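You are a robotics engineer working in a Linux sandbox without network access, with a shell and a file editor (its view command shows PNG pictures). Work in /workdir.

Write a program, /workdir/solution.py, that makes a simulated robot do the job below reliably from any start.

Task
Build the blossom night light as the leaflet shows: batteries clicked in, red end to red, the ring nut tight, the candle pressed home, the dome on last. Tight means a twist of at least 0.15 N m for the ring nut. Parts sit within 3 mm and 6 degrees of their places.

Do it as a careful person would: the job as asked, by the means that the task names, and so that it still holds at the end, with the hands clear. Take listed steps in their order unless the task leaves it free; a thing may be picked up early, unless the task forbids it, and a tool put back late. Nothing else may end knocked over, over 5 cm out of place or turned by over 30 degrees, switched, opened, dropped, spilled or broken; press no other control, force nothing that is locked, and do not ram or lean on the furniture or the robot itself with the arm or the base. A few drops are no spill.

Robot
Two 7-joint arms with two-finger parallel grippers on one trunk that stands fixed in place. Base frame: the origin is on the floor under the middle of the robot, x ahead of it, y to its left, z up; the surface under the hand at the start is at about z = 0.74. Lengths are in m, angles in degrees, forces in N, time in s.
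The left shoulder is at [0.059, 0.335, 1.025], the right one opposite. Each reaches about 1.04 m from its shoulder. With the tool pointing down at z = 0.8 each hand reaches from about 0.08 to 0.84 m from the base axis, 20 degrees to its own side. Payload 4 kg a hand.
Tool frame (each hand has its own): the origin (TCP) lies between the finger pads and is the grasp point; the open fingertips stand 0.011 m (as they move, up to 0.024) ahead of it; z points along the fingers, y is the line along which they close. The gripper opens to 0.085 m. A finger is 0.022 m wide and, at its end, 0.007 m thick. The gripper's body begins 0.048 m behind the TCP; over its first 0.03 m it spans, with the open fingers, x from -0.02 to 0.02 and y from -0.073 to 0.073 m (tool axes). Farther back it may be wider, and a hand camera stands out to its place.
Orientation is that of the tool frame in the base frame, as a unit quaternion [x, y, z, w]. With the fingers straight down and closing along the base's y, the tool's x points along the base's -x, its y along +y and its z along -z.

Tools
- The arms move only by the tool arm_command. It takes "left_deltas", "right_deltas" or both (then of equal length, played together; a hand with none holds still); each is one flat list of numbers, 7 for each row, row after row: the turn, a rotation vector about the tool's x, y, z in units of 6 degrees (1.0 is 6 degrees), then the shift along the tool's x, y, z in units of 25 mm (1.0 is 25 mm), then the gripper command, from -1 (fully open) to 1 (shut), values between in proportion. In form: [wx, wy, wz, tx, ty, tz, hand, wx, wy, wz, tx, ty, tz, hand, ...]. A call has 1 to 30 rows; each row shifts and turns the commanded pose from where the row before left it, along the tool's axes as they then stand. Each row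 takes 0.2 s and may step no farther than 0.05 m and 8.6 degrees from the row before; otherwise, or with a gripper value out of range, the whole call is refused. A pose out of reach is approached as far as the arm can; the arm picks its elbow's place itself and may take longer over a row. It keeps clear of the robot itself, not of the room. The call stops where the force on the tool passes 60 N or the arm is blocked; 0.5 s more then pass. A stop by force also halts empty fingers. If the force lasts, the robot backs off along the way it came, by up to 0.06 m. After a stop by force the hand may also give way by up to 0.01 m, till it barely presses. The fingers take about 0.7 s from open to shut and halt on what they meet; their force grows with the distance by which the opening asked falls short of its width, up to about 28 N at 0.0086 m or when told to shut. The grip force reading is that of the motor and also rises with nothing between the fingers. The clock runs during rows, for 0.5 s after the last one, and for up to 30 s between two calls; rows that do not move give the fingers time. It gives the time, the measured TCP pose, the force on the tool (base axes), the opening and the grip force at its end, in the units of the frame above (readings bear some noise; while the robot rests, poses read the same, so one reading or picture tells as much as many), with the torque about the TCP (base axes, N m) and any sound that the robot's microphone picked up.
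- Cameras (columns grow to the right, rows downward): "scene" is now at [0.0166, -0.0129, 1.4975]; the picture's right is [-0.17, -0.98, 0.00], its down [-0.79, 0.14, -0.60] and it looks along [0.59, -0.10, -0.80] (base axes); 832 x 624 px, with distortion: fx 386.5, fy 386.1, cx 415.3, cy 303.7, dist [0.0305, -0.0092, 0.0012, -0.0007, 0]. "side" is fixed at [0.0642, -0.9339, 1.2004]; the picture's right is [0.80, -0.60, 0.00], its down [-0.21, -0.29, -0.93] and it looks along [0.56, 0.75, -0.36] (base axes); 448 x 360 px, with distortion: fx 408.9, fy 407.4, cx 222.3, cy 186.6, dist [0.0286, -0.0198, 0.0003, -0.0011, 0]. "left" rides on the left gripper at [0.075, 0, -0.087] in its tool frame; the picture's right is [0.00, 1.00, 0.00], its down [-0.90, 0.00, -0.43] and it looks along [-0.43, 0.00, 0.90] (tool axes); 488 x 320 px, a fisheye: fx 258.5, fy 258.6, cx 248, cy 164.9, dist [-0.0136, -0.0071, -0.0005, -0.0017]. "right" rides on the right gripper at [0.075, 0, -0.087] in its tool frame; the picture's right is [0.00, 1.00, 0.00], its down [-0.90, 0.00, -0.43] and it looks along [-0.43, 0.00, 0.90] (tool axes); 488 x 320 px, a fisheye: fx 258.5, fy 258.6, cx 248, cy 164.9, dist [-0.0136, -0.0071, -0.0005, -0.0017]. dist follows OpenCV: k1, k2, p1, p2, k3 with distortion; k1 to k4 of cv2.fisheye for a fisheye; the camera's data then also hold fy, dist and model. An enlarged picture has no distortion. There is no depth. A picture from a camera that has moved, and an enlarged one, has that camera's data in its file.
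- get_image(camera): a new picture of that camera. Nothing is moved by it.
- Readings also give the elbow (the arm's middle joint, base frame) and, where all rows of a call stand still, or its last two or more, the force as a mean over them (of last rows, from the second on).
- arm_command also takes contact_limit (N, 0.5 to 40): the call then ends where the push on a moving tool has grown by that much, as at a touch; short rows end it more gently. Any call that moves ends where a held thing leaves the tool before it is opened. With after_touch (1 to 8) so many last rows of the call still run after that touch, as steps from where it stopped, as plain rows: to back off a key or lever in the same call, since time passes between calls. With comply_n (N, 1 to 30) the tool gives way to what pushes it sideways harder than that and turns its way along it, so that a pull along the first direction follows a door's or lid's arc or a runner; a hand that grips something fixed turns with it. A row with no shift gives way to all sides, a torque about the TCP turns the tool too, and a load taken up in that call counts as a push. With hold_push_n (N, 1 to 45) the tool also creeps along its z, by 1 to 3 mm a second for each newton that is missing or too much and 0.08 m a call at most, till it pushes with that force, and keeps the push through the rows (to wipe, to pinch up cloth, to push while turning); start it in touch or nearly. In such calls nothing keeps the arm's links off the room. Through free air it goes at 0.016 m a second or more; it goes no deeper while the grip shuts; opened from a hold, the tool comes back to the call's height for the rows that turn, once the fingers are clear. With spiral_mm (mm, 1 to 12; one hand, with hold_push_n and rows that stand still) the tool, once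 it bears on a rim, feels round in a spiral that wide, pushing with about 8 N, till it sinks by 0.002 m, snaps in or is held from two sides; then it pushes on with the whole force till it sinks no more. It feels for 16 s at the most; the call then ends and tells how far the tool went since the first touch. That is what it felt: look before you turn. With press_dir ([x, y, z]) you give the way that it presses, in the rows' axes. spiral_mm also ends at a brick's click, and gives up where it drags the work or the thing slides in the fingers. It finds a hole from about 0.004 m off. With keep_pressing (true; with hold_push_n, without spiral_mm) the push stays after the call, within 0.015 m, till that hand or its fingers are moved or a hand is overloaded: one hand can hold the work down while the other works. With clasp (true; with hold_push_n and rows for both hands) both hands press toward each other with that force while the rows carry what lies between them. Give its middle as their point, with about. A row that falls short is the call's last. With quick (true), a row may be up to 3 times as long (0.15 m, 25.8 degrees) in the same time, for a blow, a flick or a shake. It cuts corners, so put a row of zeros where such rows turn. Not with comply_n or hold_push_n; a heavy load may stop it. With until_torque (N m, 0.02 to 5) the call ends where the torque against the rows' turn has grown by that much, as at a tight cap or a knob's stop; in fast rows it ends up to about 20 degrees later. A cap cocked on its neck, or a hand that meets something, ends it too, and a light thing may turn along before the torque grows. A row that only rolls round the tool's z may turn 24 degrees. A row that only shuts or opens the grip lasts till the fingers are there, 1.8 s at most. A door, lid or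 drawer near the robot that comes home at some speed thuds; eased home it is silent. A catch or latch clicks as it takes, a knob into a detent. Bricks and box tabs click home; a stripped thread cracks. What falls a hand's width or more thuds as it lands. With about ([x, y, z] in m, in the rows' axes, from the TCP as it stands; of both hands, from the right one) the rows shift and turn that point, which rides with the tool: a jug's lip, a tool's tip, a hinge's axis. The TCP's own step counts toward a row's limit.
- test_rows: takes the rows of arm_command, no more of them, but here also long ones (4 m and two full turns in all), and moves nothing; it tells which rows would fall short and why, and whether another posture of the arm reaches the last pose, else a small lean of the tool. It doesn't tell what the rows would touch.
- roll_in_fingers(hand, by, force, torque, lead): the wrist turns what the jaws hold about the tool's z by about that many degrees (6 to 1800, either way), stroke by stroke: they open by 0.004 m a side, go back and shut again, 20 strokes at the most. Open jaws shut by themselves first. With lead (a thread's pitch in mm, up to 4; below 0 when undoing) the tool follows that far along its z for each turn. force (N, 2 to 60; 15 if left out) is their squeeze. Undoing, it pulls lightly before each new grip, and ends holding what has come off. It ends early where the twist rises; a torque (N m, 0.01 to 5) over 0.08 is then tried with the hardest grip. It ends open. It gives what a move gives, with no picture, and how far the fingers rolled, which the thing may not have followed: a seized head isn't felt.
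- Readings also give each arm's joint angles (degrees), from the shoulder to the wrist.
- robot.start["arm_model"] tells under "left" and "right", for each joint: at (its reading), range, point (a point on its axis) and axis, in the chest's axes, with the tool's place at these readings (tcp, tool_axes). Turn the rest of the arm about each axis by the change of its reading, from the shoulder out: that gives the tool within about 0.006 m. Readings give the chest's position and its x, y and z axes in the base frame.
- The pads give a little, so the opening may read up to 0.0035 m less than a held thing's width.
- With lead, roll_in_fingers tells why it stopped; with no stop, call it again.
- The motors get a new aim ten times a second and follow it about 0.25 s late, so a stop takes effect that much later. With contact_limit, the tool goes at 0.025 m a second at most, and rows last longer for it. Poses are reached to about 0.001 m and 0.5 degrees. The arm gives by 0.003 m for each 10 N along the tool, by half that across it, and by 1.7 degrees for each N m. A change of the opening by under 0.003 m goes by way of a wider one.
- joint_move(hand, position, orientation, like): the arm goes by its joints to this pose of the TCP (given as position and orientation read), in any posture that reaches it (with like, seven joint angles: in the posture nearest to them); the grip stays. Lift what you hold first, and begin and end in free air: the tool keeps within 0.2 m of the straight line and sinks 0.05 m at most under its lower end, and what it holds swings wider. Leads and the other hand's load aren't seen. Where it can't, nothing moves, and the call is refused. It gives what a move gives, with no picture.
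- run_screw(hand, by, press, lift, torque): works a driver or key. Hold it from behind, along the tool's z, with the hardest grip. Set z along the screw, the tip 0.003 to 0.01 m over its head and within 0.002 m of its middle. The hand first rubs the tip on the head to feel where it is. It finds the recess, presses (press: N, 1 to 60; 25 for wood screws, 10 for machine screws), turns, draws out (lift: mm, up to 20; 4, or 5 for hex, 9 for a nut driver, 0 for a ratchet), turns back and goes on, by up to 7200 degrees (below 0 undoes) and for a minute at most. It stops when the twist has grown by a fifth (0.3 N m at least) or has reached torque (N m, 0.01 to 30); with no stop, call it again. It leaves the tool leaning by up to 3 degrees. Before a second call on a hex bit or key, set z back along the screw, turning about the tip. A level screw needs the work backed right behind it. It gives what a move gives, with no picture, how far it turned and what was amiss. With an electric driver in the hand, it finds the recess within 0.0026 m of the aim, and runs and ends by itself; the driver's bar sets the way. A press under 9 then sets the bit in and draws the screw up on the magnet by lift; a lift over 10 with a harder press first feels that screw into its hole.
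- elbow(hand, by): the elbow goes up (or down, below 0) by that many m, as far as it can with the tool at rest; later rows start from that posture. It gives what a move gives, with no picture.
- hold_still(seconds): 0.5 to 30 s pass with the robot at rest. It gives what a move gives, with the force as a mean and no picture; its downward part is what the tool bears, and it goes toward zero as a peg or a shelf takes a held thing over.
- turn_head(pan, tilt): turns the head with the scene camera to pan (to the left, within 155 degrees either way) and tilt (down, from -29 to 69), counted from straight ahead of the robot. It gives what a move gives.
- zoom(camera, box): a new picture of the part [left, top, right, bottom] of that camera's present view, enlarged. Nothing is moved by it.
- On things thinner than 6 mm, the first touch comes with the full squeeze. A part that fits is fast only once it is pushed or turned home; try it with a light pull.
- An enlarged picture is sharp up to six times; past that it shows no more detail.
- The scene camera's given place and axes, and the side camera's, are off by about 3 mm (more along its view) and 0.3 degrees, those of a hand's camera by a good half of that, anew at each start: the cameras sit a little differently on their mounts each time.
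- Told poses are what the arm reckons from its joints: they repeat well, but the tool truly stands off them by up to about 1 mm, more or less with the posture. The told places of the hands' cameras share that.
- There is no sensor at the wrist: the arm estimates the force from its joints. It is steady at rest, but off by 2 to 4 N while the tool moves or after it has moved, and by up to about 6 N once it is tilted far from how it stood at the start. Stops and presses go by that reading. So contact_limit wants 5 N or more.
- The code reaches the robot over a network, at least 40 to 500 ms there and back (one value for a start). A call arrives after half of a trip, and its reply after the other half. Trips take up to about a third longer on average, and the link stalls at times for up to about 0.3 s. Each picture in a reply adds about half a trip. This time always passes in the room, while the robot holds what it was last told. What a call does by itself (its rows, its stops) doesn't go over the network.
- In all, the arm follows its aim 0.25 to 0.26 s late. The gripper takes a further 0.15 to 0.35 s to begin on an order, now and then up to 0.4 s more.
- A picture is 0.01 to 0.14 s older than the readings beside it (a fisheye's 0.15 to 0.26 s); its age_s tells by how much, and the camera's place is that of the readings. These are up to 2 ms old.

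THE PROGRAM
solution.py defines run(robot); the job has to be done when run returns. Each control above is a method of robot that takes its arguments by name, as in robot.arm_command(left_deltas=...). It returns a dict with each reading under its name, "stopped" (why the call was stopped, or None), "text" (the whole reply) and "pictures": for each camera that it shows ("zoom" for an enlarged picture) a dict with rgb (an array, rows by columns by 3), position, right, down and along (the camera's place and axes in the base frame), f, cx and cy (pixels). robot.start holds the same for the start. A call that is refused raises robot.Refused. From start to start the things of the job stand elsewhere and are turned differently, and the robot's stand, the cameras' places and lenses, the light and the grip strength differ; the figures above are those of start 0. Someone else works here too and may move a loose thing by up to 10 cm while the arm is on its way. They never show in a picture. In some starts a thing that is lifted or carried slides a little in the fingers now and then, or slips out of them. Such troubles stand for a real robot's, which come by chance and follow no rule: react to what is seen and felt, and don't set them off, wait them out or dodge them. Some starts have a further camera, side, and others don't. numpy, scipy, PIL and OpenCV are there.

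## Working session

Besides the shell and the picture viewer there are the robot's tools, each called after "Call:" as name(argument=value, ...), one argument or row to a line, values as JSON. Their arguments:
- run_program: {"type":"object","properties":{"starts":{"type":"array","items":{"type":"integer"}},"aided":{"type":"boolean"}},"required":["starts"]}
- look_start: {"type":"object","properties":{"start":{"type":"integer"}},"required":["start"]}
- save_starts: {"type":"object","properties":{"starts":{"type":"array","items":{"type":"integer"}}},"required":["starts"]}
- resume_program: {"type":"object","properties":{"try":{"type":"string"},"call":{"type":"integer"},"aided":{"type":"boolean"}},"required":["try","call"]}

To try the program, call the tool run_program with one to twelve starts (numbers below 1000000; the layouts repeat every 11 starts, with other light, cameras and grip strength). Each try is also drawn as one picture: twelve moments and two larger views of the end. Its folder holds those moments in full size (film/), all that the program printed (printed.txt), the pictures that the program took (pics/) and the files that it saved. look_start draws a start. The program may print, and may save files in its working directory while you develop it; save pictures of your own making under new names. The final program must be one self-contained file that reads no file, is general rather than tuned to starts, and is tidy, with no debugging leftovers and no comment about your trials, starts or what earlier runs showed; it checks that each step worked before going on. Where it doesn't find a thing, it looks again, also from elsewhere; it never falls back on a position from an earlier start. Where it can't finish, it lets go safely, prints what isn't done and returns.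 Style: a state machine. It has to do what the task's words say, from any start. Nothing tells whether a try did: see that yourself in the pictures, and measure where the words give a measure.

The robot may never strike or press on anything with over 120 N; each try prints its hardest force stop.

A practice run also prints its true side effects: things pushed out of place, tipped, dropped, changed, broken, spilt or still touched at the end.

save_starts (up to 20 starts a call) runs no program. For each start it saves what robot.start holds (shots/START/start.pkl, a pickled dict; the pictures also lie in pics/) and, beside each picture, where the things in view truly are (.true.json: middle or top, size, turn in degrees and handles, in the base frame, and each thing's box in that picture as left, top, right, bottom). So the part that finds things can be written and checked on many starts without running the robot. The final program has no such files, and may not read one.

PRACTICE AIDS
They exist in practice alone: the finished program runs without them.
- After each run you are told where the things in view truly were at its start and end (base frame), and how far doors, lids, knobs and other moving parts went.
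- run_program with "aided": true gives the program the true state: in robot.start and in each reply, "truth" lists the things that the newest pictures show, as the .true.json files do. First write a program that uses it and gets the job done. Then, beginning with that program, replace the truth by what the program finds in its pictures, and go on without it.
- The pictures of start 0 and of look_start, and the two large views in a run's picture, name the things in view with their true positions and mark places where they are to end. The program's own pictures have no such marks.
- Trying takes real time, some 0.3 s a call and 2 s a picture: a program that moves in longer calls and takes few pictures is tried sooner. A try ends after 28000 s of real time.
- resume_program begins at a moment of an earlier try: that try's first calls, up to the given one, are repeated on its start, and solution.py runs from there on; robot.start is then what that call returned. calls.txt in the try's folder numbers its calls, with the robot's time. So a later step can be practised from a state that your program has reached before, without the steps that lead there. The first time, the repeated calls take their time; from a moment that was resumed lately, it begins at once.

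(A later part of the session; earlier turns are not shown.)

Call:
run_program(
  starts=[79,80,81,82,83,84,85,86,87,88,89,90],
)

```text
start 79: the program ran to its end; ended at 635 s after 405 calls; force stops 0; side effects: none; picture: runs/028_start79/film.png
truly, at the start (base frame, m): lamp base middle [0.575, -0.2, 0.772], turned -90.0 degrees; deck middle [0.54, -0.413, 0.751], turned -85.0 degrees; leaf pick middle [0.814, 0.156, 0.762], turned 165.0 degrees; blossom pick middle [0.597, 0.237, 0.766], turned -19.0 degrees; leaf pick middle [0.718, -0.047, 0.762], turned -176.0 degrees; blossom pick middle [0.473, 0.249, 0.766], turned -137.0 degrees; leaf pick middle [0.421, -0.1, 0.762], turned 155.0 degrees; blossom pick middle [0.326, -0.117, 0.766], turned 74.0 degrees; leaf pick middle [0.736, 0.241, 0.762], turned -8.0 degrees; blossom pick middle [0.564, 0.039, 0.753], turned -167.0 degrees; dome middle [0.72, -0.508, 0.817], turned -80.0 degrees; battery middle [0.42, 0.111, 0.747], turned -24.0 degrees; battery middle [0.425, -0.213, 0.747], turned 38.0 degrees; ring nut middle [0.406, 0.065, 0.745], turned -174.0 degrees; electric candle middle [0.515, 0.135, 0.791], turned 90.0 degrees; cell rest middle [0.515, 0.045, 0.75], turned -90.0 degrees
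truly, at the end (base frame, m): lamp base middle [0.576, -0.208, 0.772], turned -108.0 degrees; deck middle [0.576, -0.209, 0.781], turned -108.0 degrees; leaf pick middle [0.627, -0.225, 0.792], turned 128.0 degrees; blossom pick middle [0.599, -0.254, 0.796], turned 144.0 degrees; leaf pick middle [0.524, -0.192, 0.792], turned -157.0 degrees; blossom pick middle [0.531, -0.232, 0.796], turned -159.0 degrees; leaf pick middle [0.592, -0.157, 0.792], turned 132.0 degrees; blossom pick middle [0.553, -0.163, 0.796], turned -8.0 degrees; leaf pick middle [0.56, -0.26, 0.792], turned 178.0 degrees; blossom pick middle [0.621, -0.185, 0.796], turned 147.0 degrees; dome middle [0.577, -0.209, 0.847], turned -36.0 degrees; battery middle [0.587, -0.174, 0.761], turned 71.0 degrees; battery middle [0.564, -0.242, 0.761], turned -108.0 degrees; ring nut middle [0.576, -0.208, 0.797], turned 121.0 degrees; electric candle middle [0.576, -0.208, 0.835], turned 60.0 degrees; teal t-shirt middle [0.693, -0.72, 0.772], its own corners (two of the hem, then the upper outer ends) [[0.614, -0.725, 0.741], [0.686, -0.716, 0.741], [0.743, -0.819, 0.741], [0.639, -0.644, 0.741]], the middle of its top edge [0.777, -0.743, 0.745], 20% lying open
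The night light is built.
robot time 635 calls 405 pics 146

start 80: the program ran to its end; ended at 865 s after 472 calls; force stops 0; side effects: none; picture: runs/028_start80/film.png
truly, at the start (base frame, m): lamp base middle [0.644, -0.201, 0.772], turned -86.0 degrees; deck middle [0.524, -0.431, 0.751], turned 63.0 degrees; leaf pick middle [0.748, 0.24, 0.762], turned 59.0 degrees; blossom pick middle [0.677, 0.215, 0.766], turned 166.0 degrees; leaf pick middle [0.83, 0.06, 0.762], turned -18.0 degrees; blossom pick middle [0.403, 0.129, 0.766], turned -173.0 degrees; leaf pick middle [0.496, -0.142, 0.762], turned -4.0 degrees; blossom pick middle [0.717, -0.344, 0.766], turned -33.0 degrees; leaf pick middle [0.424, -0.1, 0.762], turned 97.0 degrees; blossom pick middle [0.437, -0.215, 0.766], turned -79.0 degrees; dome middle [0.745, -0.475, 0.817], turned -90.0 degrees; battery middle [0.783, -0.005, 0.747], turned -163.0 degrees; battery middle [0.625, 0.243, 0.747], turned 3.0 degrees; ring nut middle [0.559, 0.207, 0.745], turned -130.0 degrees; electric candle middle [0.565, 0.135, 0.791], turned 90.0 degrees; cell rest middle [0.565, 0.045, 0.75], turned -90.0 degrees
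truly, at the end (base frame, m): lamp base middle [0.642, -0.203, 0.772], turned -96.0 degrees; deck middle [0.642, -0.203, 0.781], turned -95.0 degrees; leaf pick middle [0.637, -0.258, 0.792], turned 11.0 degrees; blossom pick middle [0.61, -0.165, 0.796], turned 60.0 degrees; leaf pick middle [0.647, -0.15, 0.792], turned -39.0 degrees; blossom pick middle [0.603, -0.235, 0.796], turned 79.0 degrees; leaf pick middle [0.589, -0.199, 0.792], turned -25.0 degrees; blossom pick middle [0.674, -0.242, 0.796], turned 25.0 degrees; leaf pick middle [0.696, -0.209, 0.792], turned 48.0 degrees; blossom pick middle [0.681, -0.171, 0.796], turned -133.0 degrees; dome middle [0.641, -0.204, 0.847], turned -60.0 degrees; battery middle [0.646, -0.168, 0.762], turned -96.0 degrees; battery middle [0.638, -0.239, 0.761], turned -96.0 degrees; ring nut middle [0.642, -0.203, 0.797], turned 144.0 degrees; electric candle middle [0.642, -0.202, 0.835], turned 60.0 degrees; teal t-shirt middle [0.743, -0.72, 0.772], its own corners (two of the hem, then the upper outer ends) [[0.664, -0.725, 0.741], [0.736, -0.716, 0.741], [0.793, -0.819, 0.741], [0.689, -0.644, 0.741]], the middle of its top edge [0.827, -0.743, 0.745], 20% lying open
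While setting the deck on the base: the fingers did not close on the deck
While setting the dome on: the dome does not go down
The night light is built.
robot time 865 calls 472 pics 172

start 81: the program ran to its end; ended at 681 s after 410 calls; force stops 0; side effects: none; picture: runs/028_start81/film.png
truly, at the start (base frame, m): lamp base middle [0.575, -0.2, 0.772], turned -90.0 degrees; deck middle [0.449, -0.403, 0.751], turned -171.0 degrees; leaf pick middle [0.779, 0.203, 0.762], turned 18.0 degrees; blossom pick middle [0.755, 0.121, 0.766], turned 43.0 degrees; leaf pick middle [0.616, 0.013, 0.77], turned -90.0 degrees; blossom pick middle [0.595, 0.229, 0.766], turned -61.0 degrees; leaf pick middle [0.437, -0.126, 0.762], turned 162.0 degrees; blossom pick middle [0.719, -0.157, 0.766], turned -148.0 degrees; leaf pick middle [0.702, -0.258, 0.762], turned 81.0 degrees; blossom pick middle [0.416, 0.169, 0.766], turned 49.0 degrees; dome middle [0.682, -0.453, 0.817], turned -98.0 degrees; battery middle [0.409, 0.026, 0.747], turned 15.0 degrees; battery middle [0.847, 0.043, 0.747], turned 108.0 degrees; ring nut middle [0.375, -0.183, 0.745], turned 156.0 degrees; electric candle middle [0.536, 0.141, 0.791], turned 88.0 degrees; cell rest middle [0.533, 0.051, 0.75], turned -92.0 degrees
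truly, at the end (base frame, m): lamp base middle [0.574, -0.197, 0.772], turned -110.0 degrees; deck middle [0.574, -0.197, 0.781], turned -109.0 degrees; leaf pick middle [0.626, -0.214, 0.792], turned 12.0 degrees; blossom pick middle [0.596, -0.243, 0.796], turned -150.0 degrees; leaf pick middle [0.524, -0.18, 0.792], turned -79.0 degrees; blossom pick middle [0.53, -0.219, 0.796], turned -116.0 degrees; leaf pick middle [0.592, -0.145, 0.792], turned 138.0 degrees; blossom pick middle [0.552, -0.151, 0.796], turned -59.0 degrees; leaf pick middle [0.557, -0.248, 0.792], turned 93.0 degrees; blossom pick middle [0.619, -0.175, 0.796], turned 63.0 degrees; dome middle [0.575, -0.196, 0.847], turned -68.0 degrees; battery middle [0.562, -0.231, 0.761], turned -110.0 degrees; battery middle [0.586, -0.164, 0.761], turned -109.0 degrees; ring nut middle [0.574, -0.197, 0.797], turned 92.0 degrees; electric candle middle [0.574, -0.197, 0.835], turned 74.0 degrees; teal t-shirt middle [0.693, -0.72, 0.772], its own corners (two of the hem, then the upper outer ends) [[0.614, -0.725, 0.741], [0.686, -0.716, 0.741], [0.743, -0.819, 0.741], [0.639, -0.644, 0.741]], the middle of its top edge [0.777, -0.743, 0.745], 20% lying open
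The night light is built.
robot time 680 calls 410 pics 153

start 82: the program ran to its end; ended at 757 s after 428 calls; force stops 0; side effects: none; picture: runs/028_start82/film.png
truly, at the start (base frame, m): lamp base middle [0.581, -0.102, 0.772], turned -90.0 degrees; deck middle [0.472, -0.342, 0.751], turned 54.0 degrees; leaf pick middle [0.734, 0.158, 0.762], turned 48.0 degrees; blossom pick middle [0.554, 0.334, 0.766], turned 5.0 degrees; leaf pick middle [0.416, 0.073, 0.762], turned 28.0 degrees; blossom pick middle [0.783, 0.219, 0.766], turned 90.0 degrees; leaf pick middle [0.737, 0.008, 0.762], turned 94.0 degrees; blossom pick middle [0.727, -0.119, 0.766], turned -126.0 degrees; leaf pick middle [0.366, 0.337, 0.762], turned -16.0 degrees; blossom pick middle [0.639, 0.268, 0.751], turned 79.0 degrees; dome middle [0.692, -0.41, 0.817], turned -97.0 degrees; battery middle [0.842, 0.296, 0.747], turned -56.0 degrees; battery middle [0.414, 0.262, 0.747], turned -40.0 degrees; ring nut middle [0.423, 0.185, 0.745], turned -161.0 degrees; electric candle middle [0.515, 0.235, 0.791], turned 90.0 degrees; cell rest middle [0.515, 0.145, 0.75], turned -90.0 degrees
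truly, at the end (base frame, m): lamp base middle [0.582, -0.107, 0.772], turned -103.0 degrees; deck middle [0.582, -0.107, 0.781], turned -103.0 degrees; leaf pick middle [0.57, -0.16, 0.792], turned 44.0 degrees; blossom pick middle [0.609, -0.15, 0.796], turned 160.0 degrees; leaf pick middle [0.594, -0.054, 0.792], turned -11.0 degrees; blossom pick middle [0.54, -0.135, 0.796], turned 91.0 degrees; leaf pick middle [0.634, -0.118, 0.792], turned 90.0 degrees; blossom pick middle [0.555, -0.064, 0.796], turned -74.0 degrees; leaf pick middle [0.53, -0.095, 0.792], turned 32.0 degrees; blossom pick middle [0.625, -0.08, 0.796], turned -162.0 degrees; dome middle [0.582, -0.108, 0.847], turned -67.0 degrees; battery middle [0.574, -0.142, 0.761], turned -103.0 degrees; battery middle [0.59, -0.072, 0.761], turned -103.0 degrees; ring nut middle [0.582, -0.107, 0.797], turned 138.0 degrees; electric candle middle [0.582, -0.107, 0.835], turned 75.0 degrees; teal t-shirt middle [0.693, -0.621, 0.772], its own corners (two of the hem, then the upper outer ends) [[0.614, -0.625, 0.741], [0.686, -0.617, 0.741], [0.742, -0.719, 0.741], [0.638, -0.544, 0.741]], the middle of its top edge [0.777, -0.643, 0.745], 20% lying open
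The night light is built.
robot time 757 calls 428 pics 155

start 83: the program ran to its end; ended at 781 s after 473 calls; force stops 0; side effects: none; picture: runs/028_start83/film.png
truly, at the start (base frame, m): lamp base middle [0.617, -0.096, 0.772], turned -91.0 degrees; deck middle [0.537, -0.389, 0.751], turned -72.0 degrees; leaf pick middle [0.638, 0.211, 0.762], turned -135.0 degrees; blossom pick middle [0.767, 0.294, 0.766], turned 146.0 degrees; leaf pick middle [0.481, -0.057, 0.762], turned 13.0 degrees; blossom pick middle [0.751, -0.018, 0.766], turned -31.0 degrees; leaf pick middle [0.777, 0.162, 0.762], turned -85.0 degrees; blossom pick middle [0.843, 0.17, 0.766], turned 39.0 degrees; leaf pick middle [0.695, -0.231, 0.762], turned -49.0 degrees; blossom pick middle [0.423, 0.117, 0.766], turned 147.0 degrees; dome middle [0.737, -0.364, 0.817], turned -87.0 degrees; battery middle [0.54, 0.036, 0.753], turned 64.0 degrees; battery middle [0.584, 0.327, 0.747], turned 105.0 degrees; ring nut middle [0.475, 0.297, 0.745], turned 153.0 degrees; electric candle middle [0.559, 0.225, 0.791], turned 90.0 degrees; cell rest middle [0.559, 0.135, 0.75], turned -90.0 degrees
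truly, at the end (base frame, m): lamp base middle [0.586, -0.157, 0.772], turned -109.0 degrees; deck middle [0.586, -0.157, 0.781], turned -109.0 degrees; leaf pick middle [0.568, -0.207, 0.792], turned -31.0 degrees; blossom pick middle [0.563, -0.112, 0.796], turned 86.0 degrees; leaf pick middle [0.602, -0.105, 0.792], turned -18.0 degrees; blossom pick middle [0.54, -0.179, 0.796], turned -49.0 degrees; leaf pick middle [0.636, -0.174, 0.792], turned -15.0 degrees; blossom pick middle [0.608, -0.202, 0.796], turned 75.0 degrees; leaf pick middle [0.534, -0.14, 0.792], turned -41.0 degrees; blossom pick middle [0.631, -0.134, 0.796], turned 163.0 degrees; dome middle [0.586, -0.157, 0.847], turned -57.0 degrees; battery middle [0.574, -0.191, 0.761], turned -109.0 degrees; battery middle [0.597, -0.123, 0.761], turned -109.0 degrees; ring nut middle [0.586, -0.157, 0.797], turned 78.0 degrees; electric candle middle [0.585, -0.157, 0.835], turned 76.0 degrees; teal t-shirt middle [0.743, -0.621, 0.772], its own corners (two of the hem, then the upper outer ends) [[0.664, -0.625, 0.741], [0.736, -0.617, 0.741], [0.792, -0.719, 0.741], [0.688, -0.544, 0.741]], the middle of its top edge [0.827, -0.643, 0.745], 20% lying open
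While clicking in the batteries: the battery met something on its way down
While planting the blossoms: the pink left the fingers
The night light is built.
robot time 780 calls 473 pics 171

start 84: the program ran to its end; ended at 757 s after 458 calls; force stops 0; side effects: none; picture: runs/028_start84/film.png
truly, at the start (base frame, m): lamp base middle [0.576, -0.187, 0.772], turned -93.0 degrees; deck middle [0.487, -0.43, 0.751], turned 4.0 degrees; leaf pick middle [0.502, 0.203, 0.762], turned 139.0 degrees; blossom pick middle [0.716, -0.055, 0.766], turned -58.0 degrees; leaf pick middle [0.596, 0.26, 0.762], turned 29.0 degrees; blossom pick middle [0.727, -0.213, 0.766], turned -127.0 degrees; leaf pick middle [0.732, -0.346, 0.762], turned 82.0 degrees; blossom pick middle [0.421, 0.017, 0.766], turned -142.0 degrees; leaf pick middle [0.337, 0.147, 0.762], turned -162.0 degrees; blossom pick middle [0.678, 0.194, 0.766], turned 118.0 degrees; dome middle [0.693, -0.513, 0.817], turned -89.0 degrees; battery middle [0.852, 0.066, 0.747], turned -22.0 degrees; battery middle [0.794, 0.085, 0.747], turned -153.0 degrees; ring nut middle [0.403, -0.293, 0.745], turned -176.0 degrees; electric candle middle [0.515, 0.135, 0.791], turned 90.0 degrees; cell rest middle [0.515, 0.045, 0.75], turned -90.0 degrees
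truly, at the end (base frame, m): lamp base middle [0.575, -0.186, 0.772], turned -107.0 degrees; deck middle [0.574, -0.186, 0.781], turned -108.0 degrees; leaf pick middle [0.522, -0.169, 0.792], turned 178.0 degrees; blossom pick middle [0.551, -0.141, 0.796], turned -139.0 degrees; leaf pick middle [0.626, -0.203, 0.792], turned -80.0 degrees; blossom pick middle [0.529, -0.209, 0.796], turned -125.0 degrees; leaf pick middle [0.558, -0.237, 0.792], turned 102.0 degrees; blossom pick middle [0.597, -0.231, 0.796], turned 143.0 degrees; leaf pick middle [0.591, -0.134, 0.792], turned 162.0 degrees; blossom pick middle [0.619, -0.163, 0.796], turned -62.0 degrees; dome middle [0.575, -0.185, 0.847], turned -44.0 degrees; battery middle [0.564, -0.22, 0.761], turned -108.0 degrees; battery middle [0.585, -0.152, 0.761], turned -108.0 degrees; ring nut middle [0.575, -0.186, 0.797], turned 139.0 degrees; electric candle middle [0.574, -0.186, 0.835], turned 61.0 degrees; teal t-shirt middle [0.693, -0.721, 0.772], its own corners (two of the hem, then the upper outer ends) [[0.614, -0.725, 0.741], [0.686, -0.717, 0.741], [0.742, -0.819, 0.741], [0.638, -0.644, 0.741]], the middle of its top edge [0.777, -0.743, 0.745], 20% lying open
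While planting the blossoms: the fingers did not close on the yellow
The night light is built.
robot time 757 calls 458 pics 165

start 85: the program ran to its end; ended at 774 s after 472 calls; force stops 0; side effects: none; picture: runs/028_start85/film.png
truly, at the start (base frame, m): lamp base middle [0.625, -0.1, 0.772], turned -90.0 degrees; deck middle [0.507, -0.336, 0.751], turned -159.0 degrees; leaf pick middle [0.664, 0.359, 0.762], turned 38.0 degrees; blossom pick middle [0.753, 0.244, 0.766], turned -20.0 degrees; leaf pick middle [0.451, -0.093, 0.762], turned 19.0 degrees; blossom pick middle [0.761, -0.037, 0.766], turned 28.0 degrees; leaf pick middle [0.716, -0.23, 0.762], turned -89.0 degrees; blossom pick middle [0.665, 0.051, 0.774], turned -87.0 degrees; leaf pick middle [0.559, 0.322, 0.762], turned -58.0 degrees; blossom pick middle [0.424, 0.191, 0.766], turned -105.0 degrees; dome middle [0.736, -0.376, 0.817], turned -90.0 degrees; battery middle [0.476, 0.299, 0.747], turned 130.0 degrees; battery middle [0.489, 0.086, 0.747], turned -50.0 degrees; ring nut middle [0.816, 0.171, 0.745], turned 171.0 degrees; electric candle middle [0.567, 0.221, 0.791], turned 89.0 degrees; cell rest middle [0.566, 0.131, 0.75], turned -91.0 degrees
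truly, at the end (base frame, m): lamp base middle [0.626, -0.098, 0.772], turned -104.0 degrees; deck middle [0.626, -0.098, 0.781], turned -104.0 degrees; leaf pick middle [0.679, -0.111, 0.792], turned -137.0 degrees; blossom pick middle [0.652, -0.141, 0.796], turned 40.0 degrees; leaf pick middle [0.64, -0.045, 0.792], turned -6.0 degrees; blossom pick middle [0.584, -0.123, 0.796], turned 5.0 degrees; leaf pick middle [0.614, -0.15, 0.792], turned -77.0 degrees; blossom pick middle [0.6, -0.055, 0.796], turned 61.0 degrees; leaf pick middle [0.574, -0.085, 0.792], turned -85.0 degrees; blossom pick middle [0.67, -0.072, 0.796], turned 150.0 degrees; dome middle [0.626, -0.098, 0.847], turned -60.0 degrees; battery middle [0.635, -0.063, 0.761], turned -104.0 degrees; battery middle [0.617, -0.133, 0.761], turned -104.0 degrees; ring nut middle [0.626, -0.098, 0.797], turned 18.0 degrees; electric candle middle [0.627, -0.099, 0.836], turned 74.0 degrees; teal t-shirt middle [0.743, -0.62, 0.772], its own corners (two of the hem, then the upper outer ends) [[0.664, -0.625, 0.741], [0.736, -0.616, 0.741], [0.793, -0.719, 0.741], [0.688, -0.544, 0.741]], the middle of its top edge [0.827, -0.643, 0.745], 20% lying open
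The night light is built.
robot time 774 calls 472 pics 160

start 86: the program ran to its end; ended at 805 s after 450 calls; force stops 0; side effects: none; picture: runs/028_start86/film.png
truly, at the start (base frame, m): lamp base middle [0.695, -0.136, 0.772], turned -3.0 degrees; deck middle [0.451, -0.207, 0.751], turned 81.0 degrees; leaf pick middle [0.828, 0.128, 0.762], turned -76.0 degrees; blossom pick middle [0.923, 0.204, 0.766], turned 140.0 degrees; leaf pick middle [0.693, 0.29, 0.762], turned -115.0 degrees; blossom pick middle [0.594, 0.331, 0.766], turned 103.0 degrees; leaf pick middle [0.433, 0.192, 0.762], turned 150.0 degrees; blossom pick middle [0.44, 0.087, 0.766], turned 96.0 degrees; leaf pick middle [0.785, 0.193, 0.762], turned 116.0 degrees; blossom pick middle [0.461, -0.061, 0.766], turned -83.0 degrees; dome middle [0.65, -0.461, 0.817], turned 0.0 degrees; battery middle [0.578, 0.09, 0.753], turned -163.0 degrees; battery middle [0.607, 0.252, 0.747], turned -116.0 degrees; ring nut middle [0.556, -0.078, 0.745], turned -162.0 degrees; electric candle middle [0.584, 0.184, 0.791], turned 84.0 degrees; cell rest middle [0.575, 0.095, 0.75], turned -96.0 degrees
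truly, at the end (base frame, m): lamp base middle [0.701, -0.132, 0.772], turned -12.0 degrees; deck middle [0.702, -0.131, 0.781], turned -12.0 degrees; leaf pick middle [0.712, -0.079, 0.792], turned -104.0 degrees; blossom pick middle [0.744, -0.104, 0.796], turned 79.0 degrees; leaf pick middle [0.649, -0.12, 0.792], turned 101.0 degrees; blossom pick middle [0.73, -0.174, 0.796], turned 113.0 degrees; leaf pick middle [0.69, -0.184, 0.792], turned 105.0 degrees; blossom pick middle [0.66, -0.159, 0.796], turned 155.0 degrees; leaf pick middle [0.755, -0.142, 0.792], turned 128.0 degrees; blossom pick middle [0.674, -0.09, 0.796], turned -98.0 degrees; dome middle [0.702, -0.132, 0.847], turned 15.0 degrees; battery middle [0.666, -0.125, 0.762], turned -12.0 degrees; battery middle [0.736, -0.139, 0.761], turned 170.0 degrees; ring nut middle [0.701, -0.132, 0.797], turned 164.0 degrees; electric candle middle [0.7, -0.132, 0.835], turned 69.0 degrees; teal t-shirt middle [0.743, -0.67, 0.772], its own corners (two of the hem, then the upper outer ends) [[0.664, -0.675, 0.741], [0.736, -0.666, 0.741], [0.793, -0.769, 0.741], [0.689, -0.594, 0.741]], the middle of its top edge [0.827, -0.693, 0.745], 20% lying open
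While clicking in the batteries: the fingers did not close on the battery
The night light is built.
robot time 805 calls 450 pics 157

start 87: the program ran to its end; ended at 821 s after 513 calls; force stops 0; side effects: none; picture: runs/028_start87/film.png
truly, at the start (base frame, m): lamp base middle [0.593, -0.13, 0.772], turned -88.0 degrees; deck middle [0.451, -0.379, 0.751], turned 154.0 degrees; leaf pick middle [0.668, 0.331, 0.762], turned -4.0 degrees; blossom pick middle [0.522, 0.298, 0.766], turned 83.0 degrees; leaf pick middle [0.713, 0.262, 0.749], turned 118.0 degrees; blossom pick middle [0.731, -0.07, 0.766], turned 11.0 degrees; leaf pick middle [0.668, -0.288, 0.762], turned 67.0 degrees; blossom pick middle [0.603, -0.266, 0.766], turned 86.0 degrees; leaf pick middle [0.426, 0.225, 0.762], turned -155.0 degrees; blossom pick middle [0.607, 0.154, 0.774], turned -91.0 degrees; dome middle [0.766, -0.413, 0.817], turned -93.0 degrees; battery middle [0.763, 0.331, 0.747], turned 136.0 degrees; battery middle [0.883, 0.237, 0.747], turned 35.0 degrees; ring nut middle [0.395, 0.087, 0.745], turned -66.0 degrees; electric candle middle [0.515, 0.235, 0.791], turned 90.0 degrees; cell rest middle [0.515, 0.145, 0.75], turned -90.0 degrees
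truly, at the end (base frame, m): lamp base middle [0.599, -0.127, 0.772], turned -101.0 degrees; deck middle [0.6, -0.127, 0.781], turned -102.0 degrees; leaf pick middle [0.547, -0.116, 0.792], turned -38.0 degrees; blossom pick middle [0.628, -0.169, 0.796], turned 95.0 degrees; leaf pick middle [0.653, -0.137, 0.792], turned -47.0 degrees; blossom pick middle [0.557, -0.154, 0.796], turned 11.0 degrees; leaf pick middle [0.611, -0.073, 0.792], turned 89.0 degrees; blossom pick middle [0.572, -0.084, 0.796], turned -131.0 degrees; leaf pick middle [0.589, -0.18, 0.792], turned 174.0 degrees; blossom pick middle [0.642, -0.099, 0.796], turned -158.0 degrees; dome middle [0.6, -0.126, 0.847], turned -63.0 degrees; battery middle [0.606, -0.092, 0.762], turned -102.0 degrees; battery middle [0.592, -0.162, 0.761], turned -102.0 degrees; ring nut middle [0.599, -0.127, 0.797], turned -117.0 degrees; electric candle middle [0.599, -0.127, 0.835], turned 76.0 degrees; teal t-shirt middle [0.693, -0.62, 0.772], its own corners (two of the hem, then the upper outer ends) [[0.614, -0.625, 0.741], [0.686, -0.616, 0.741], [0.743, -0.719, 0.741], [0.638, -0.544, 0.741]], the middle of its top edge [0.777, -0.643, 0.745], 20% lying open
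While setting the dome on: the lamp is not where it was
The night light is built.
robot time 821 calls 513 pics 180

start 88: the program ran to its end; ended at 864 s after 452 calls; force stops 0; side effects: none; picture: runs/028_start88/film.png
truly, at the start (base frame, m): lamp base middle [0.643, -0.197, 0.772], turned -91.0 degrees; deck middle [0.467, -0.4, 0.751], turned 83.0 degrees; leaf pick middle [0.363, 0.161, 0.762], turned -103.0 degrees; blossom pick middle [0.628, 0.257, 0.766], turned 108.0 degrees; leaf pick middle [0.776, 0.053, 0.762], turned -121.0 degrees; blossom pick middle [0.717, 0.017, 0.751], turned -122.0 degrees; leaf pick middle [0.466, -0.228, 0.762], turned 78.0 degrees; blossom pick middle [0.476, -0.149, 0.766], turned -148.0 degrees; leaf pick middle [0.664, 0.086, 0.77], turned -91.0 degrees; blossom pick middle [0.48, 0.257, 0.766], turned 114.0 degrees; dome middle [0.655, -0.491, 0.817], turned -95.0 degrees; battery middle [0.45, -0.065, 0.747], turned -19.0 degrees; battery middle [0.388, 0.077, 0.747], turned -126.0 degrees; ring nut middle [0.729, 0.112, 0.745], turned 120.0 degrees; electric candle middle [0.517, 0.121, 0.791], turned 89.0 degrees; cell rest middle [0.516, 0.031, 0.75], turned -91.0 degrees
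truly, at the end (base frame, m): lamp base middle [0.645, -0.19, 0.772], turned -103.0 degrees; deck middle [0.646, -0.19, 0.781], turned -103.0 degrees; leaf pick middle [0.635, -0.243, 0.792], turned -145.0 degrees; blossom pick middle [0.62, -0.147, 0.796], turned -21.0 degrees; leaf pick middle [0.699, -0.201, 0.792], turned -8.0 degrees; blossom pick middle [0.688, -0.163, 0.796], turned 88.0 degrees; leaf pick middle [0.658, -0.137, 0.792], turned 64.0 degrees; blossom pick middle [0.673, -0.232, 0.796], turned 48.0 degrees; leaf pick middle [0.593, -0.178, 0.792], turned 170.0 degrees; blossom pick middle [0.604, -0.217, 0.796], turned 82.0 degrees; dome middle [0.645, -0.19, 0.847], turned -64.0 degrees; battery middle [0.653, -0.155, 0.761], turned 78.0 degrees; battery middle [0.637, -0.225, 0.761], turned -104.0 degrees; ring nut middle [0.645, -0.19, 0.797], turned 5.0 degrees; electric candle middle [0.644, -0.191, 0.836], turned 60.0 degrees; teal t-shirt middle [0.693, -0.72, 0.772], its own corners (two of the hem, then the upper outer ends) [[0.614, -0.725, 0.741], [0.686, -0.716, 0.741], [0.743, -0.819, 0.741], [0.639, -0.644, 0.741]], the middle of its top edge [0.777, -0.743, 0.745], 20% lying open
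While planting the blossoms: the fingers did not close on the pink
The night light is built.
robot time 864 calls 452 pics 163

start 89: the program ran to its end; ended at 763 s after 432 calls; force stops 0; side effects: none; picture: runs/028_start89/film.png
truly, at the start (base frame, m): lamp base middle [0.582, -0.044, 0.772], turned -88.0 degrees; deck middle [0.47, -0.293, 0.751], turned 163.0 degrees; leaf pick middle [0.773, 0.285, 0.762], turned 170.0 degrees; blossom pick middle [0.616, 0.1, 0.774], turned 43.0 degrees; leaf pick middle [0.719, 0.045, 0.762], turned -7.0 degrees; blossom pick middle [0.438, 0.367, 0.766], turned 118.0 degrees; leaf pick middle [0.723, -0.134, 0.762], turned 28.0 degrees; blossom pick middle [0.827, 0.226, 0.766], turned 166.0 degrees; leaf pick middle [0.684, 0.227, 0.77], turned -90.0 degrees; blossom pick middle [0.627, 0.4, 0.766], turned 102.0 degrees; dome middle [0.694, -0.363, 0.817], turned -84.0 degrees; battery middle [0.406, 0.07, 0.747], turned -144.0 degrees; battery middle [0.379, 0.283, 0.747], turned -5.0 degrees; ring nut middle [0.515, 0.173, 0.751], turned -29.0 degrees; electric candle middle [0.515, 0.285, 0.791], turned 90.0 degrees; cell rest middle [0.515, 0.195, 0.75], turned -90.0 degrees
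truly, at the end (base frame, m): lamp base middle [0.585, -0.046, 0.772], turned -99.0 degrees; deck middle [0.585, -0.046, 0.781], turned -100.0 degrees; leaf pick middle [0.533, -0.036, 0.792], turned 140.0 degrees; blossom pick middle [0.557, -0.005, 0.796], turned -102.0 degrees; leaf pick middle [0.576, -0.098, 0.792], turned -25.0 degrees; blossom pick middle [0.543, -0.074, 0.796], turned -176.0 degrees; leaf pick middle [0.595, 0.008, 0.792], turned 49.0 degrees; blossom pick middle [0.614, -0.087, 0.796], turned -97.0 degrees; leaf pick middle [0.639, -0.055, 0.792], turned -113.0 degrees; blossom pick middle [0.626, -0.017, 0.796], turned 103.0 degrees; dome middle [0.585, -0.046, 0.847], turned -54.0 degrees; battery middle [0.591, -0.01, 0.761], turned -100.0 degrees; battery middle [0.579, -0.081, 0.761], turned -100.0 degrees; ring nut middle [0.585, -0.046, 0.797], turned -86.0 degrees; electric candle middle [0.584, -0.045, 0.835], turned 76.0 degrees; teal t-shirt middle [0.693, -0.571, 0.772], its own corners (two of the hem, then the upper outer ends) [[0.614, -0.575, 0.741], [0.686, -0.567, 0.741], [0.742, -0.669, 0.741], [0.638, -0.494, 0.741]], the middle of its top edge [0.777, -0.593, 0.745], 20% lying open
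While setting the dome on: the lamp is not where it was
The night light is built.
robot time 763 calls 432 pics 164

start 90: the program ran to its end; ended at 751 s after 442 calls; force stops 0; side effects: none; picture: runs/028_start90/film.png
truly, at the start (base frame, m): lamp base middle [0.575, -0.2, 0.772], turned -90.0 degrees; deck middle [0.54, -0.413, 0.751], turned -85.0 degrees; leaf pick middle [0.814, 0.156, 0.762], turned 165.0 degrees; blossom pick middle [0.597, 0.237, 0.766], turned -19.0 degrees; leaf pick middle [0.718, -0.047, 0.762], turned -176.0 degrees; blossom pick middle [0.473, 0.249, 0.766], turned -137.0 degrees; leaf pick middle [0.421, -0.1, 0.762], turned 155.0 degrees; blossom pick middle [0.326, -0.117, 0.766], turned 74.0 degrees; leaf pick middle [0.736, 0.241, 0.762], turned -8.0 degrees; blossom pick middle [0.564, 0.039, 0.753], turned -167.0 degrees; dome middle [0.72, -0.508, 0.817], turned -80.0 degrees; battery middle [0.42, 0.111, 0.747], turned -24.0 degrees; battery middle [0.425, -0.213, 0.747], turned 38.0 degrees; ring nut middle [0.406, 0.065, 0.745], turned -174.0 degrees; electric candle middle [0.515, 0.135, 0.791], turned 90.0 degrees; cell rest middle [0.515, 0.045, 0.75], turned -90.0 degrees
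truly, at the end (base frame, m): lamp base middle [0.577, -0.196, 0.772], turned -101.0 degrees; deck middle [0.577, -0.195, 0.781], turned -101.0 degrees; leaf pick middle [0.567, -0.248, 0.792], turned -162.0 degrees; blossom pick middle [0.549, -0.154, 0.796], turned -146.0 degrees; leaf pick middle [0.524, -0.185, 0.792], turned -158.0 degrees; blossom pick middle [0.619, -0.166, 0.796], turned 154.0 degrees; leaf pick middle [0.587, -0.141, 0.792], turned 140.0 degrees; blossom pick middle [0.606, -0.237, 0.796], turned -57.0 degrees; leaf pick middle [0.631, -0.205, 0.792], turned -8.0 degrees; blossom pick middle [0.536, -0.223, 0.796], turned 134.0 degrees; dome middle [0.577, -0.195, 0.847], turned -35.0 degrees; battery middle [0.584, -0.16, 0.761], turned -102.0 degrees; battery middle [0.57, -0.231, 0.761], turned -101.0 degrees; ring nut middle [0.577, -0.196, 0.797], turned 130.0 degrees; electric candle middle [0.578, -0.195, 0.835], turned 62.0 degrees; teal t-shirt middle [0.693, -0.72, 0.772], its own corners (two of the hem, then the upper outer ends) [[0.614, -0.725, 0.741], [0.686, -0.716, 0.741], [0.743, -0.819, 0.741], [0.639, -0.644, 0.741]], the middle of its top edge [0.777, -0.743, 0.745], 20% lying open
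While clicking in the batteries: the fingers did not close on the battery
The night light is built.
robot time 750 calls 442 pics 161
```

```bash
cd /workdir; for s in 80 83 87 89; do echo "--- $s"; grep -n '!!!' runs/028_start$s/log.txt; done; cat lg.sh; for s in 79 86 88; do grep -n -m1 '=== fit_deck' runs/028_start$s/log.txt; done
```

```text
--- 80
187:!!! Hitch('the fingers did not close on the deck')
914:!!! Hitch('the dome does not go down')
--- 83
107:!!! Hitch('the battery met something on its way down')
764:!!! Hitch('the pink left the fingers')
--- 87
935:!!! Hitch('the lamp is not where it was')
--- 89
824:!!! Hitch('the lamp is not where it was')
#!/bin/bash
# lg.sh run from to [width]
grep -v -e ' pic ' -e '^    fit' runs/$1/log.txt | sed -e 's/  */ /g' -e 's/ F\[[^]]*\] j7 [^ ]* *$//' | awk -v a="$2" -v b="$3" '/^ #/{n=substr($1,2)+0} n>=a&&n<=b' | cut -c1-${4:-190}
147:=== fit_deck at 116s call 65
216:=== fit_deck at 210s call 100
149:=== fit_deck at 134s call 67
```

```bash
cd /workdir && sed -n 895,935p runs/028_start80/log.txt | cut -c1-200; echo ----; sed -n 88,112p runs/028_start83/log.txt | cut -c1-200; echo ---; sed -n 922,942p runs/028_start87/log.txt | cut -c1-200; echo ---; sed -n 812,832p runs/028_start89/log.txt | cut -c1-200
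```

```text
load True dome [643.5 -203.9 972.8] y29.6 t0.4 h-87 in [-8.4 -0.2 77.3] [7.4 0.2] 
  #431 790s r2 [639.8 -203.1 1029.9] f30 l7 op26.9 F[-2 0 -3] j7 -7,41,3/8 cont10 
  #432 795s r22 [640.3 -204.2 945.3] f30 l7 op26.9 F[-2 0 -3] j7 -8,44,1/5 cont5 
  #433 796s r1 [639.8 -203.1 939.4] f30 l8 op26.9 F[-1 -1 -3] j7 -8,44,1/5 cont10 
  #434 798s r11 [640.5 -203.7 932.3] f30 l8 op26.9 F[-2 1 -0] j7 -8,44,0/5 cont5 stopped in row 9 (right hand): the force on the tool changed by as much as was asked; the commanded pose now lies on th
  #435 800s r1 [640.6 -203.6 938.8] f30 l8 op26.9 F[-1 0 -4] j7 -8,44,0/5  
  #436 800s r1 [641.7 -202.3 939.6] f30 l7 op26.9 F[-1 0 -3] j7 -7,44,0/5 cont10 
  #437 803s r11 [642.1 -203.1 932.3] f30 l8 op26.9 F[-2 0 -1] j7 -8,44,1/5 cont5 stopped in row 8 (right hand): the force on the tool changed by as much as was asked; the commanded pose now lies on th
  #438 804s r1 [641.0 -203.1 938.7] f30 l8 op26.9 F[-0 0 -3] j7 -8,44,1/5  
  #439 805s r1 [638.8 -204.5 939.6] f30 l7 op26.9 F[-0 -0 -4] j7 -8,43,1/5 cont10 
  #440 808s r11 [639.7 -204.0 932.7] f30 l8 op26.9 F[1 -0 -2] j7 -8,44,0/5 cont5 stopped in row 9 (right hand): the force on the tool changed by as much as was asked; the commanded pose now lies on th
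  #441 809s r1 [638.4 -204.2 939.0] f30 l7 op26.9 F[-0 -0 -2] j7 -8,43,0/4  
  #442 810s r1 [639.8 -203.4 939.2] f30 l7 op26.9 F[-0 -3 -3] j7 -8,44,1/5 cont10 
  #443 813s r11 [639.9 -202.2 932.8] f30 l8 op26.9 F[-0 -1 -3] j7 -8,44,1/5 cont5 stopped in row 9 (right hand): the force on the tool changed by as much as was asked; the commanded pose now lies on t
  #444 814s r1 [639.1 -202.6 938.8] f30 l8 op26.9 F[0 -1 -4] j7 -8,43,1/5  
  #445 815s r1 [641.1 -204.7 939.5] f30 l7 op26.9 F[0 1 -2] j7 -8,44,2/6 cont10 
  #446 817s r11 [642.0 -204.7 932.3] f30 l7 op26.9 F[-1 1 -1] j7 -7,44,1/5 cont5 stopped in row 9 (right hand): the force on the tool changed by as much as was asked; the commanded pose now lies on th
  #447 818s r1 [641.5 -204.7 939.0] f30 l7 op26.9 F[-1 1 -3] j7 -7,44,1/5  
  #448 821s r9 [640.3 -205.6 1064.7] f30 l7 op26.9 F[-2 -1 -4] j7 -5,39,5/8  
!!! Hitch('the dome does not go down')
=== recover at 821s call 448
  #449 825s r18 [431.7 -670.1 1029.2] f-40 l0 op26.9 F[-0 0 -2] j7 -54,29,-5/-12  
  #450 pic scene
  #451 pic scene
  #452 pic scene
  #453 pic scene
  #454 pic scene
  #455 pic scene
survey 3s boards {'rack': ('[694.4 29.8 740.0]', 88.7), 'rest': ('[565.2 45.8 740.0]', 90.0), 'leaflet': ('[821.9 -197.8 740.0]', -0.4)} 
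   dome [700.8 -247.9 847.5] y0.0 t0.0 h0 s1.00 
   base [643.9 -203.6 772.0] y-93.8 t0.0 h0 s1.00
=== fit_dome at 825s call 455
  #456 pic scene
glance 0s base [643.9 -203.6 772.0] y-93.8 t0.0 h0
  #457 837s r24 [642.5 -204.7 1054.5] f30 l8 op26.9 F[-2 0 -2] j7 -6,40,5/8  
  #458 838s r1 [643.0 -205.1 1050.2] f30 l8 op26.9 F[-3 1 -4] j7 -6,40,5/9  
  #459 pic right
    fit lamp 0.91
    fit lamp marks 0.57
lamp 0s base [641.1 -203.1 772.0] y-93.8 t0.0 h0 | deck [641.1 -203.1 781.0] y-93.8 t0.0 h0
  #460 pic right
----
    fit battery 0.82
measure 0s battery [540.4 36.7 753.2] y154.3 t90.0 h154
plan battery [540 37 753] t90 right c4.5 w14 take f154 l0 -> lamp ('battery', 1) f-1 l12 0s
  #37 73s r4 [539.4 36.8 808.4] f154 l0 op28.3 F[-0 2 -1] j7 12,69,83/102  
  #38 75s r2 [539.8 36.7 773.2] f154 l0 op28.3 F[1 1 -2] j7 12,72,82/101 cont8 
  #39 76s r1 [540.0 36.6 773.5] f154 l0 op14.1 F[0 1 -3] j7 12,72,82/101  
  #40 pic right
    fit battery 0.85
load True battery [540.5 36.7 753.2] y111.2 t90.0 h154 in [-0.5 0.3 20.3] [57.3 0.8] 
  #41 78s r5 [540.9 36.4 818.3] f154 l0 op14.1 F[1 -1 -3] j7 12,69,83/103  
  #42 83s r18 [617.3 -135.6 839.8] f0 l12 op14.1 F[2 0 -1] j7 20,47,3/-23  
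  #43 pic right
    fit base 0.88
    fit base marks 0.83
lamp 0s base [586.8 -159.9 772.0] y-96.9 t0.0 h0 | 
  #44 pic right
    fit battery 0.80
load True battery [617.0 -131.4 819.9] y89.8 t90.0 h-0 in [-0.3 0.0 20.3] [57.3 0.2] 
  #45 86s r5 [605.4 -154.8 829.0] f-3 l12 op14.1 F[1 1 -2] j7 18,46,3/-25 cont10 stopped in row 3 (right hand): the force on the tool changed by as much as was asked; the commanded pose now lies on th
!!! Hitch('the battery met something on its way down')
=== recover at 86s call 45
  #46 88s r6 [606.6 -154.7 887.1] f-3 l12 op14.1 F[-1 0 -2] j7 19,42,0/-25  
  #47 93s r23 [429.9 -669.9 1032.2] f-40 l0 op14.1 F[1 0 -2] j7 -23,29,16/-12  
  #48 pic scene
  #49 pic scene
---
  #468 753s r12 [599.4 -126.8 927.4] f30 l8 op26.8 F[-2 1 0] j7 1,41,-8/-6 cont5 stopped in row 12 (right hand): the force on the tool changed by as much as was asked; the commanded pose now lies on t
  #469 755s r3 [599.2 -126.7 927.3] f30 l8 op26.8 F[-1 1 -0] j7 1,41,-8/-6 cont6 stopped in row 3 (right hand): the force on the tool changed by as much as was asked; the commanded pose now lies on th
  #470 757s r1 [599.2 -126.7 927.3] f30 l8 op33.7 F[-1 1 -0] j7 1,41,-8/-6  
  #471 759s r6 [599.6 -127.1 986.8] f30 l8 op33.7 F[-2 0 0] j7 2,38,-5/-4  
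  #472 761s r7 [600.0 -127.9 1026.8] f101 l8 op85.1 F[-1 -0 -1] j7 -11,52,47/68  
  #473 pic right
  #474 763s r4 [599.1 -126.2 1027.3] f29 l8 op85.1 F[-1 1 -1] j7 5,35,-2/-3  
  #475 pic right
    fit knob 0.88
    fit knob 0.88
measure 1s dome [601.2 -125.5 849.5] y29.9 t0.5 h-164
  #476 pic right
    fit lamp 0.65
!!! Hitch('the lamp is not where it was')
=== recover at 763s call 476
  #477 768s r17 [431.6 -671.1 951.4] f-40 l0 op85.1 F[1 -1 0] j7 -46,31,0/-14  
  #478 pic scene
  #479 pic scene
  #480 pic scene
  #481 pic scene
  #482 pic scene
---
  #391 695s r11 [585.0 -45.8 927.8] f75 l0 op26.7 F[-1 -1 0] j7 23,45,42/34 cont5 stopped in row 11 (right hand): the force on the tool changed by as much as was asked; the commanded pose now lies on 
  #392 697s r1 [585.0 -46.8 928.0] f75 l0 op33.2 F[-0 -2 -0] j7 23,45,42/35  
  #393 699s r5 [584.5 -46.4 988.2] f75 l0 op33.2 F[-1 -0 -2] j7 23,43,43/36  
  #394 701s r7 [584.9 -45.4 1027.7] f5 l0 op85.3 F[-0 -1 -1] j7 44,45,-9/-33  
  #395 pic right
  #396 704s r6 [584.5 -47.7 1029.1] f75 l0 op85.3 F[-0 -1 -1] j7 23,42,43/38  
  #397 pic right
    fit knob 0.88
    fit knob 0.88
measure 0s dome [584.3 -46.7 847.3] y30.0 t0.2 h-148
  #398 pic right
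    fit lamp 0.64
!!! Hitch('the lamp is not where it was')
=== recover at 704s call 398
  #399 710s r20 [424.8 -668.5 947.7] f-40 l0 op85.3 F[-1 -1 -1] j7 -31,31,12/-14  
  #400 711s r1 [430.3 -669.9 950.1] f-40 l0 op85.3 F[-0 -0 -2] j7 -31,31,12/-14  
  #401 pic scene
  #402 pic scene
  #403 pic scene
  #404 pic scene
  #405 pic scene
```

```bash
cd /workdir && sed -n 870,895p runs/028_start80/log.txt | cut -c1-150;  echo ...; sed -n 935,960p runs/028_start80/log.txt | cut -c1-150; echo ---; sed -n 943,1010p runs/028_start87/log.txt | grep -v -e ' pic ' | cut -c1-150; grep -h -A6 'measure .* dome' runs/028_start*/log.txt | grep 'fit lamp 0' | tr -d '\n'
```

```text
plan dome [746 -475 740] t0 right c0.5 w27 take f0 l8 -> lamp  f30 l8 0s
  #417 764s l19 [430.2 672.0 949.3] f40 l0 op85.3 F[-3 0 1] j7 -20,34,21/-14  
  #418 768s r11 [739.0 -476.5 997.1] f-70 l8 op85.3 F[-1 0 -1] j7 -10,54,-54/-63  
  #419 pic right
  #420 772s r6 [740.4 -474.2 996.2] f0 l8 op84.8 F[-1 -0 -2] j7 -20,56,5/7  
  #421 pic right
    fit knob 0.91
    fit knob 0.91
    fit knob 0.89
measure 0s dome [744.7 -474.6 817.5] y0.0 t0.0 h0
plan dome [745 -475 740] t0 right c0.5 w27 take f0 l8 -> lamp  f30 l8 0s
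  #422 774s r5 [743.3 -475.4 933.5] f0 l8 op41.2 F[-1 -0 -1] j7 -22,58,3/5  
  #423 777s r2 [742.4 -474.7 897.3] f0 l8 op41.2 F[-2 1 -0] j7 -22,58,2/4 cont8 
  #424 779s r1 [742.6 -474.7 898.3] f0 l8 op26.9 F[-2 0 -0] j7 -22,59,2/4  
  #425 pic right
load True dome [744.9 -474.9 820.5] y0.0 t0.5 h161 in [-8.4 0.2 77.4] [7.4 -0.2] 
  #426 782s r5 [741.8 -474.4 942.9] f0 l8 op26.9 F[-0 -0 -1] j7 -21,57,3/5  
  #427 pic scene
glance 1s base [643.0 -203.8 772.0] y-93.8 t0.0 h0
  #428 787s r16 [642.1 -205.3 1050.5] f30 l8 op26.9 F[-1 -1 -2] j7 -6,40,4/8  
  #429 pic right
    fit lamp 0.92
    fit lamp marks 0.56
lamp 0s base [641.4 -203.0 772.0] y-93.8 t0.0 h0 | deck [641.4 -203.0 781.0] y-93.8 t0.0 h0
  #430 pic right
load True dome [643.5 -203.9 972.8] y29.6 t0.4 h-87 in [-8.4 -0.2 77.3] [7.4 0.2] 
...
  #460 pic right
load True dome [645.1 -203.5 966.1] y30.2 t0.8 h-125 in [-8.4 -0.7 83.7] [6.8 0.6] 
  #461 841s r1 [639.1 -203.5 1037.2] f30 l7 op26.9 F[-1 1 -5] j7 -5,40,5/8 cont10 
  #462 846s r22 [641.2 -203.9 949.8] f30 l6 op26.9 F[-0 0 -3] j7 -6,43,2/5 cont5 
  #463 847s r1 [639.8 -203.5 946.7] f30 l7 op26.9 F[0 1 -2] j7 -6,43,2/4 cont10 
  #464 850s r12 [640.4 -203.8 932.3] f30 l7 op26.9 F[1 1 2] j7 -6,44,2/5 cont5 
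  #465 852s r1 [640.5 -203.9 932.2] f30 l7 op33.6 F[-1 2 -3] j7 -6,44,2/5  
  #466 854s r5 [639.4 -203.0 989.9] f30 l7 op34.0 F[-1 -1 -0] j7 -5,41,4/6  
  #467 857s r7 [639.4 -203.2 1029.4] f-40 l7 op85.3 F[1 -1 -2] j7 20,36,-44/-63  
  #468 pic right
  #469 860s r6 [639.6 -203.8 1029.3] f30 l7 op85.3 F[-1 1 -1] j7 -4,40,6/7  
  #470 pic right
    fit knob 0.89
    fit knob 0.90
measure 0s dome [640.1 -203.8 846.7] y30.2 t0.5 h-107
  #471 pic right
    fit lamp 0.67
    fit lamp marks 0.34
lamp 0s base [642.4 -202.9 772.0] y-93.8 t0.0 h0 | deck [642.4 -202.9 781.0] y-93.8 t0.0 h0
=== finish at 860s call 471
  #472 865s r16 [430.4 -670.2 950.8] f-40 l0 op85.3 F[-2 0 -1] j7 -51,32,-4/-14  
---
survey 3s boards {'rack': ('[641.9 122.9 740.0]', 89.3), 'rest': ('[515.5 146.2 740.0]', 90.2), 'leaflet': ('[770.2 -95.8 740.0]', -0.6)} 
   dome [599.0 -124.5 847.5] y0.0 t0.0 h0 s1.00 
   base [601.6 -126.2 772.0] y-104.4 t0.0 h0 s1.00
=== fit_dome at 768s call 483
plan dome [599 -125 770] t0 right c0.1 w27 take f30 l0 -> lamp  f30 l0 0s
  #484 778s r19 [598.4 -124.0 1028.9] f100 l0 op85.1 F[-0 0 -1] j7 0,48,58/69  
  #486 780s r6 [599.2 -124.7 1028.8] f30 l0 op85.1 F[-0 -0 -1] j7 19,39,8/-2  
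    fit knob 0.87
    fit knob 0.88
measure 0s dome [601.4 -125.3 849.5] y-0.0 t0.5 h-158
plan dome [602 -125 772] t0 right c0.1 w27 take f45 l0 -> lamp  f45 l0 0s
  #488 783s r6 [600.0 -125.3 964.1] f45 l0 op41.1 F[-2 0 -0] j7 17,40,22/12  
  #489 785s r2 [600.3 -125.4 929.4] f45 l0 op41.1 F[-0 1 0] j7 17,42,21/11 cont8 
  #490 786s r1 [601.0 -125.4 929.8] f45 l0 op26.8 F[-1 1 -0] j7 17,42,21/11  
load True dome [601.2 -125.3 850.0] y0.2 t0.1 h-166 in [-0.4 -0.0 79.8] [0.4 0.0] 
  #492 788s r5 [600.4 -125.6 975.2] f45 l0 op26.8 F[-1 0 -3] j7 17,40,22/12  
glance 0s base [601.6 -126.2 772.0] y-104.4 t0.0 h0
  #494 791s r6 [601.5 -125.5 1052.1] f45 l0 op26.8 F[0 1 -2] j7 18,39,22/15  
    fit lamp 0.88
    fit lamp marks 0.65
lamp 0s base [600.1 -125.8 772.0] y-104.4 t0.0 h0 | deck [600.1 -125.8 781.0] y-104.4 t0.0 h0
load True dome [602.1 -125.6 971.2] y0.1 t0.5 h162 in [-0.1 0.4 80.9] [0.1 -0.3] 
  #497 793s r1 [601.0 -126.0 1033.5] f45 l0 op26.8 F[1 2 -2] j7 17,39,22/14 cont10 
  #498 798s r22 [600.7 -126.2 947.7] f45 l0 op26.8 F[-1 0 -2] j7 17,41,22/12 cont5 
  #499 799s r1 [600.3 -125.1 943.3] f45 l1 op26.8 F[0 1 -1] j7 17,41,22/11 cont10 
  #500 801s r12 [600.1 -124.8 940.6] f45 l0 op26.8 F[-0 0 1] j7 17,41,21/11 cont5 stopped in row 5 (right hand): the force on the tool changed by as m
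  #501 802s r1 [599.9 -125.3 943.0] f45 l1 op26.8 F[-0 0 -1] j7 17,41,22/12  
  #502 802s r1 [601.3 -124.7 942.6] f45 l0 op26.8 F[-0 1 -2] j7 17,42,21/12 cont10 
  #503 805s r11 [601.4 -124.7 930.6] f45 l0 op26.8 F[-1 -1 -0] j7 17,42,21/11 cont5 stopped in row 11 (right hand): the force on the tool changed by a
  #504 807s r3 [601.1 -125.0 930.3] f45 l0 op26.8 F[-2 -0 -0] j7 17,42,22/11 cont6 stopped in row 3 (right hand): the force on the tool changed by as 
  #505 809s r1 [601.1 -125.0 930.3] f45 l0 op33.7 F[-1 0 -0] j7 17,42,22/11  
  #506 810s r5 [601.7 -125.1 990.8] f45 l0 op33.7 F[-1 0 -0] j7 17,40,22/13  
  #507 813s r7 [601.8 -124.0 1029.9] f-25 l1 op85.1 F[-1 -0 -0] j7 40,43,-28/-56  
  #509 815s r6 [601.9 -126.2 1031.5] f46 l0 op85.1 F[0 0 1] j7 17,39,22/15  
    fit knob 0.87
    fit knob 0.85
measure 0s dome [600.8 -124.6 850.6] y0.0 t0.5 h-145
    fit lamp 0.69
    fit lamp marks 0.40
lamp 0s base [600.1 -125.7 772.0] y-104.4 t0.0 h0 | deck [600.1 -125.7 781.0] y-104.4 t0.0 h0
=== finish at 815s call 511
  #512 820s r17 [427.3 -668.8 948.0] f-40 l0 op85.1 F[-0 1 -0] j7 -32,31,11/-14  
  #513 821s r1 [430.8 -670.4 951.2] f-40 l0 op85.1 F[-1 2 0] j7 -32,31,11/-14  
    fit lamp 0.66    fit lamp 0.67    fit lamp 0.68    fit lamp 0.66    fit lamp 0.67    fit lamp 0.68    fit lamp 0.68    fit lamp 0.68    fit lamp 0.65    fit lamp 0.69    fit lamp 0.68    fit lamp 0.64    fit lamp 0.65    fit lamp 0.70
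```

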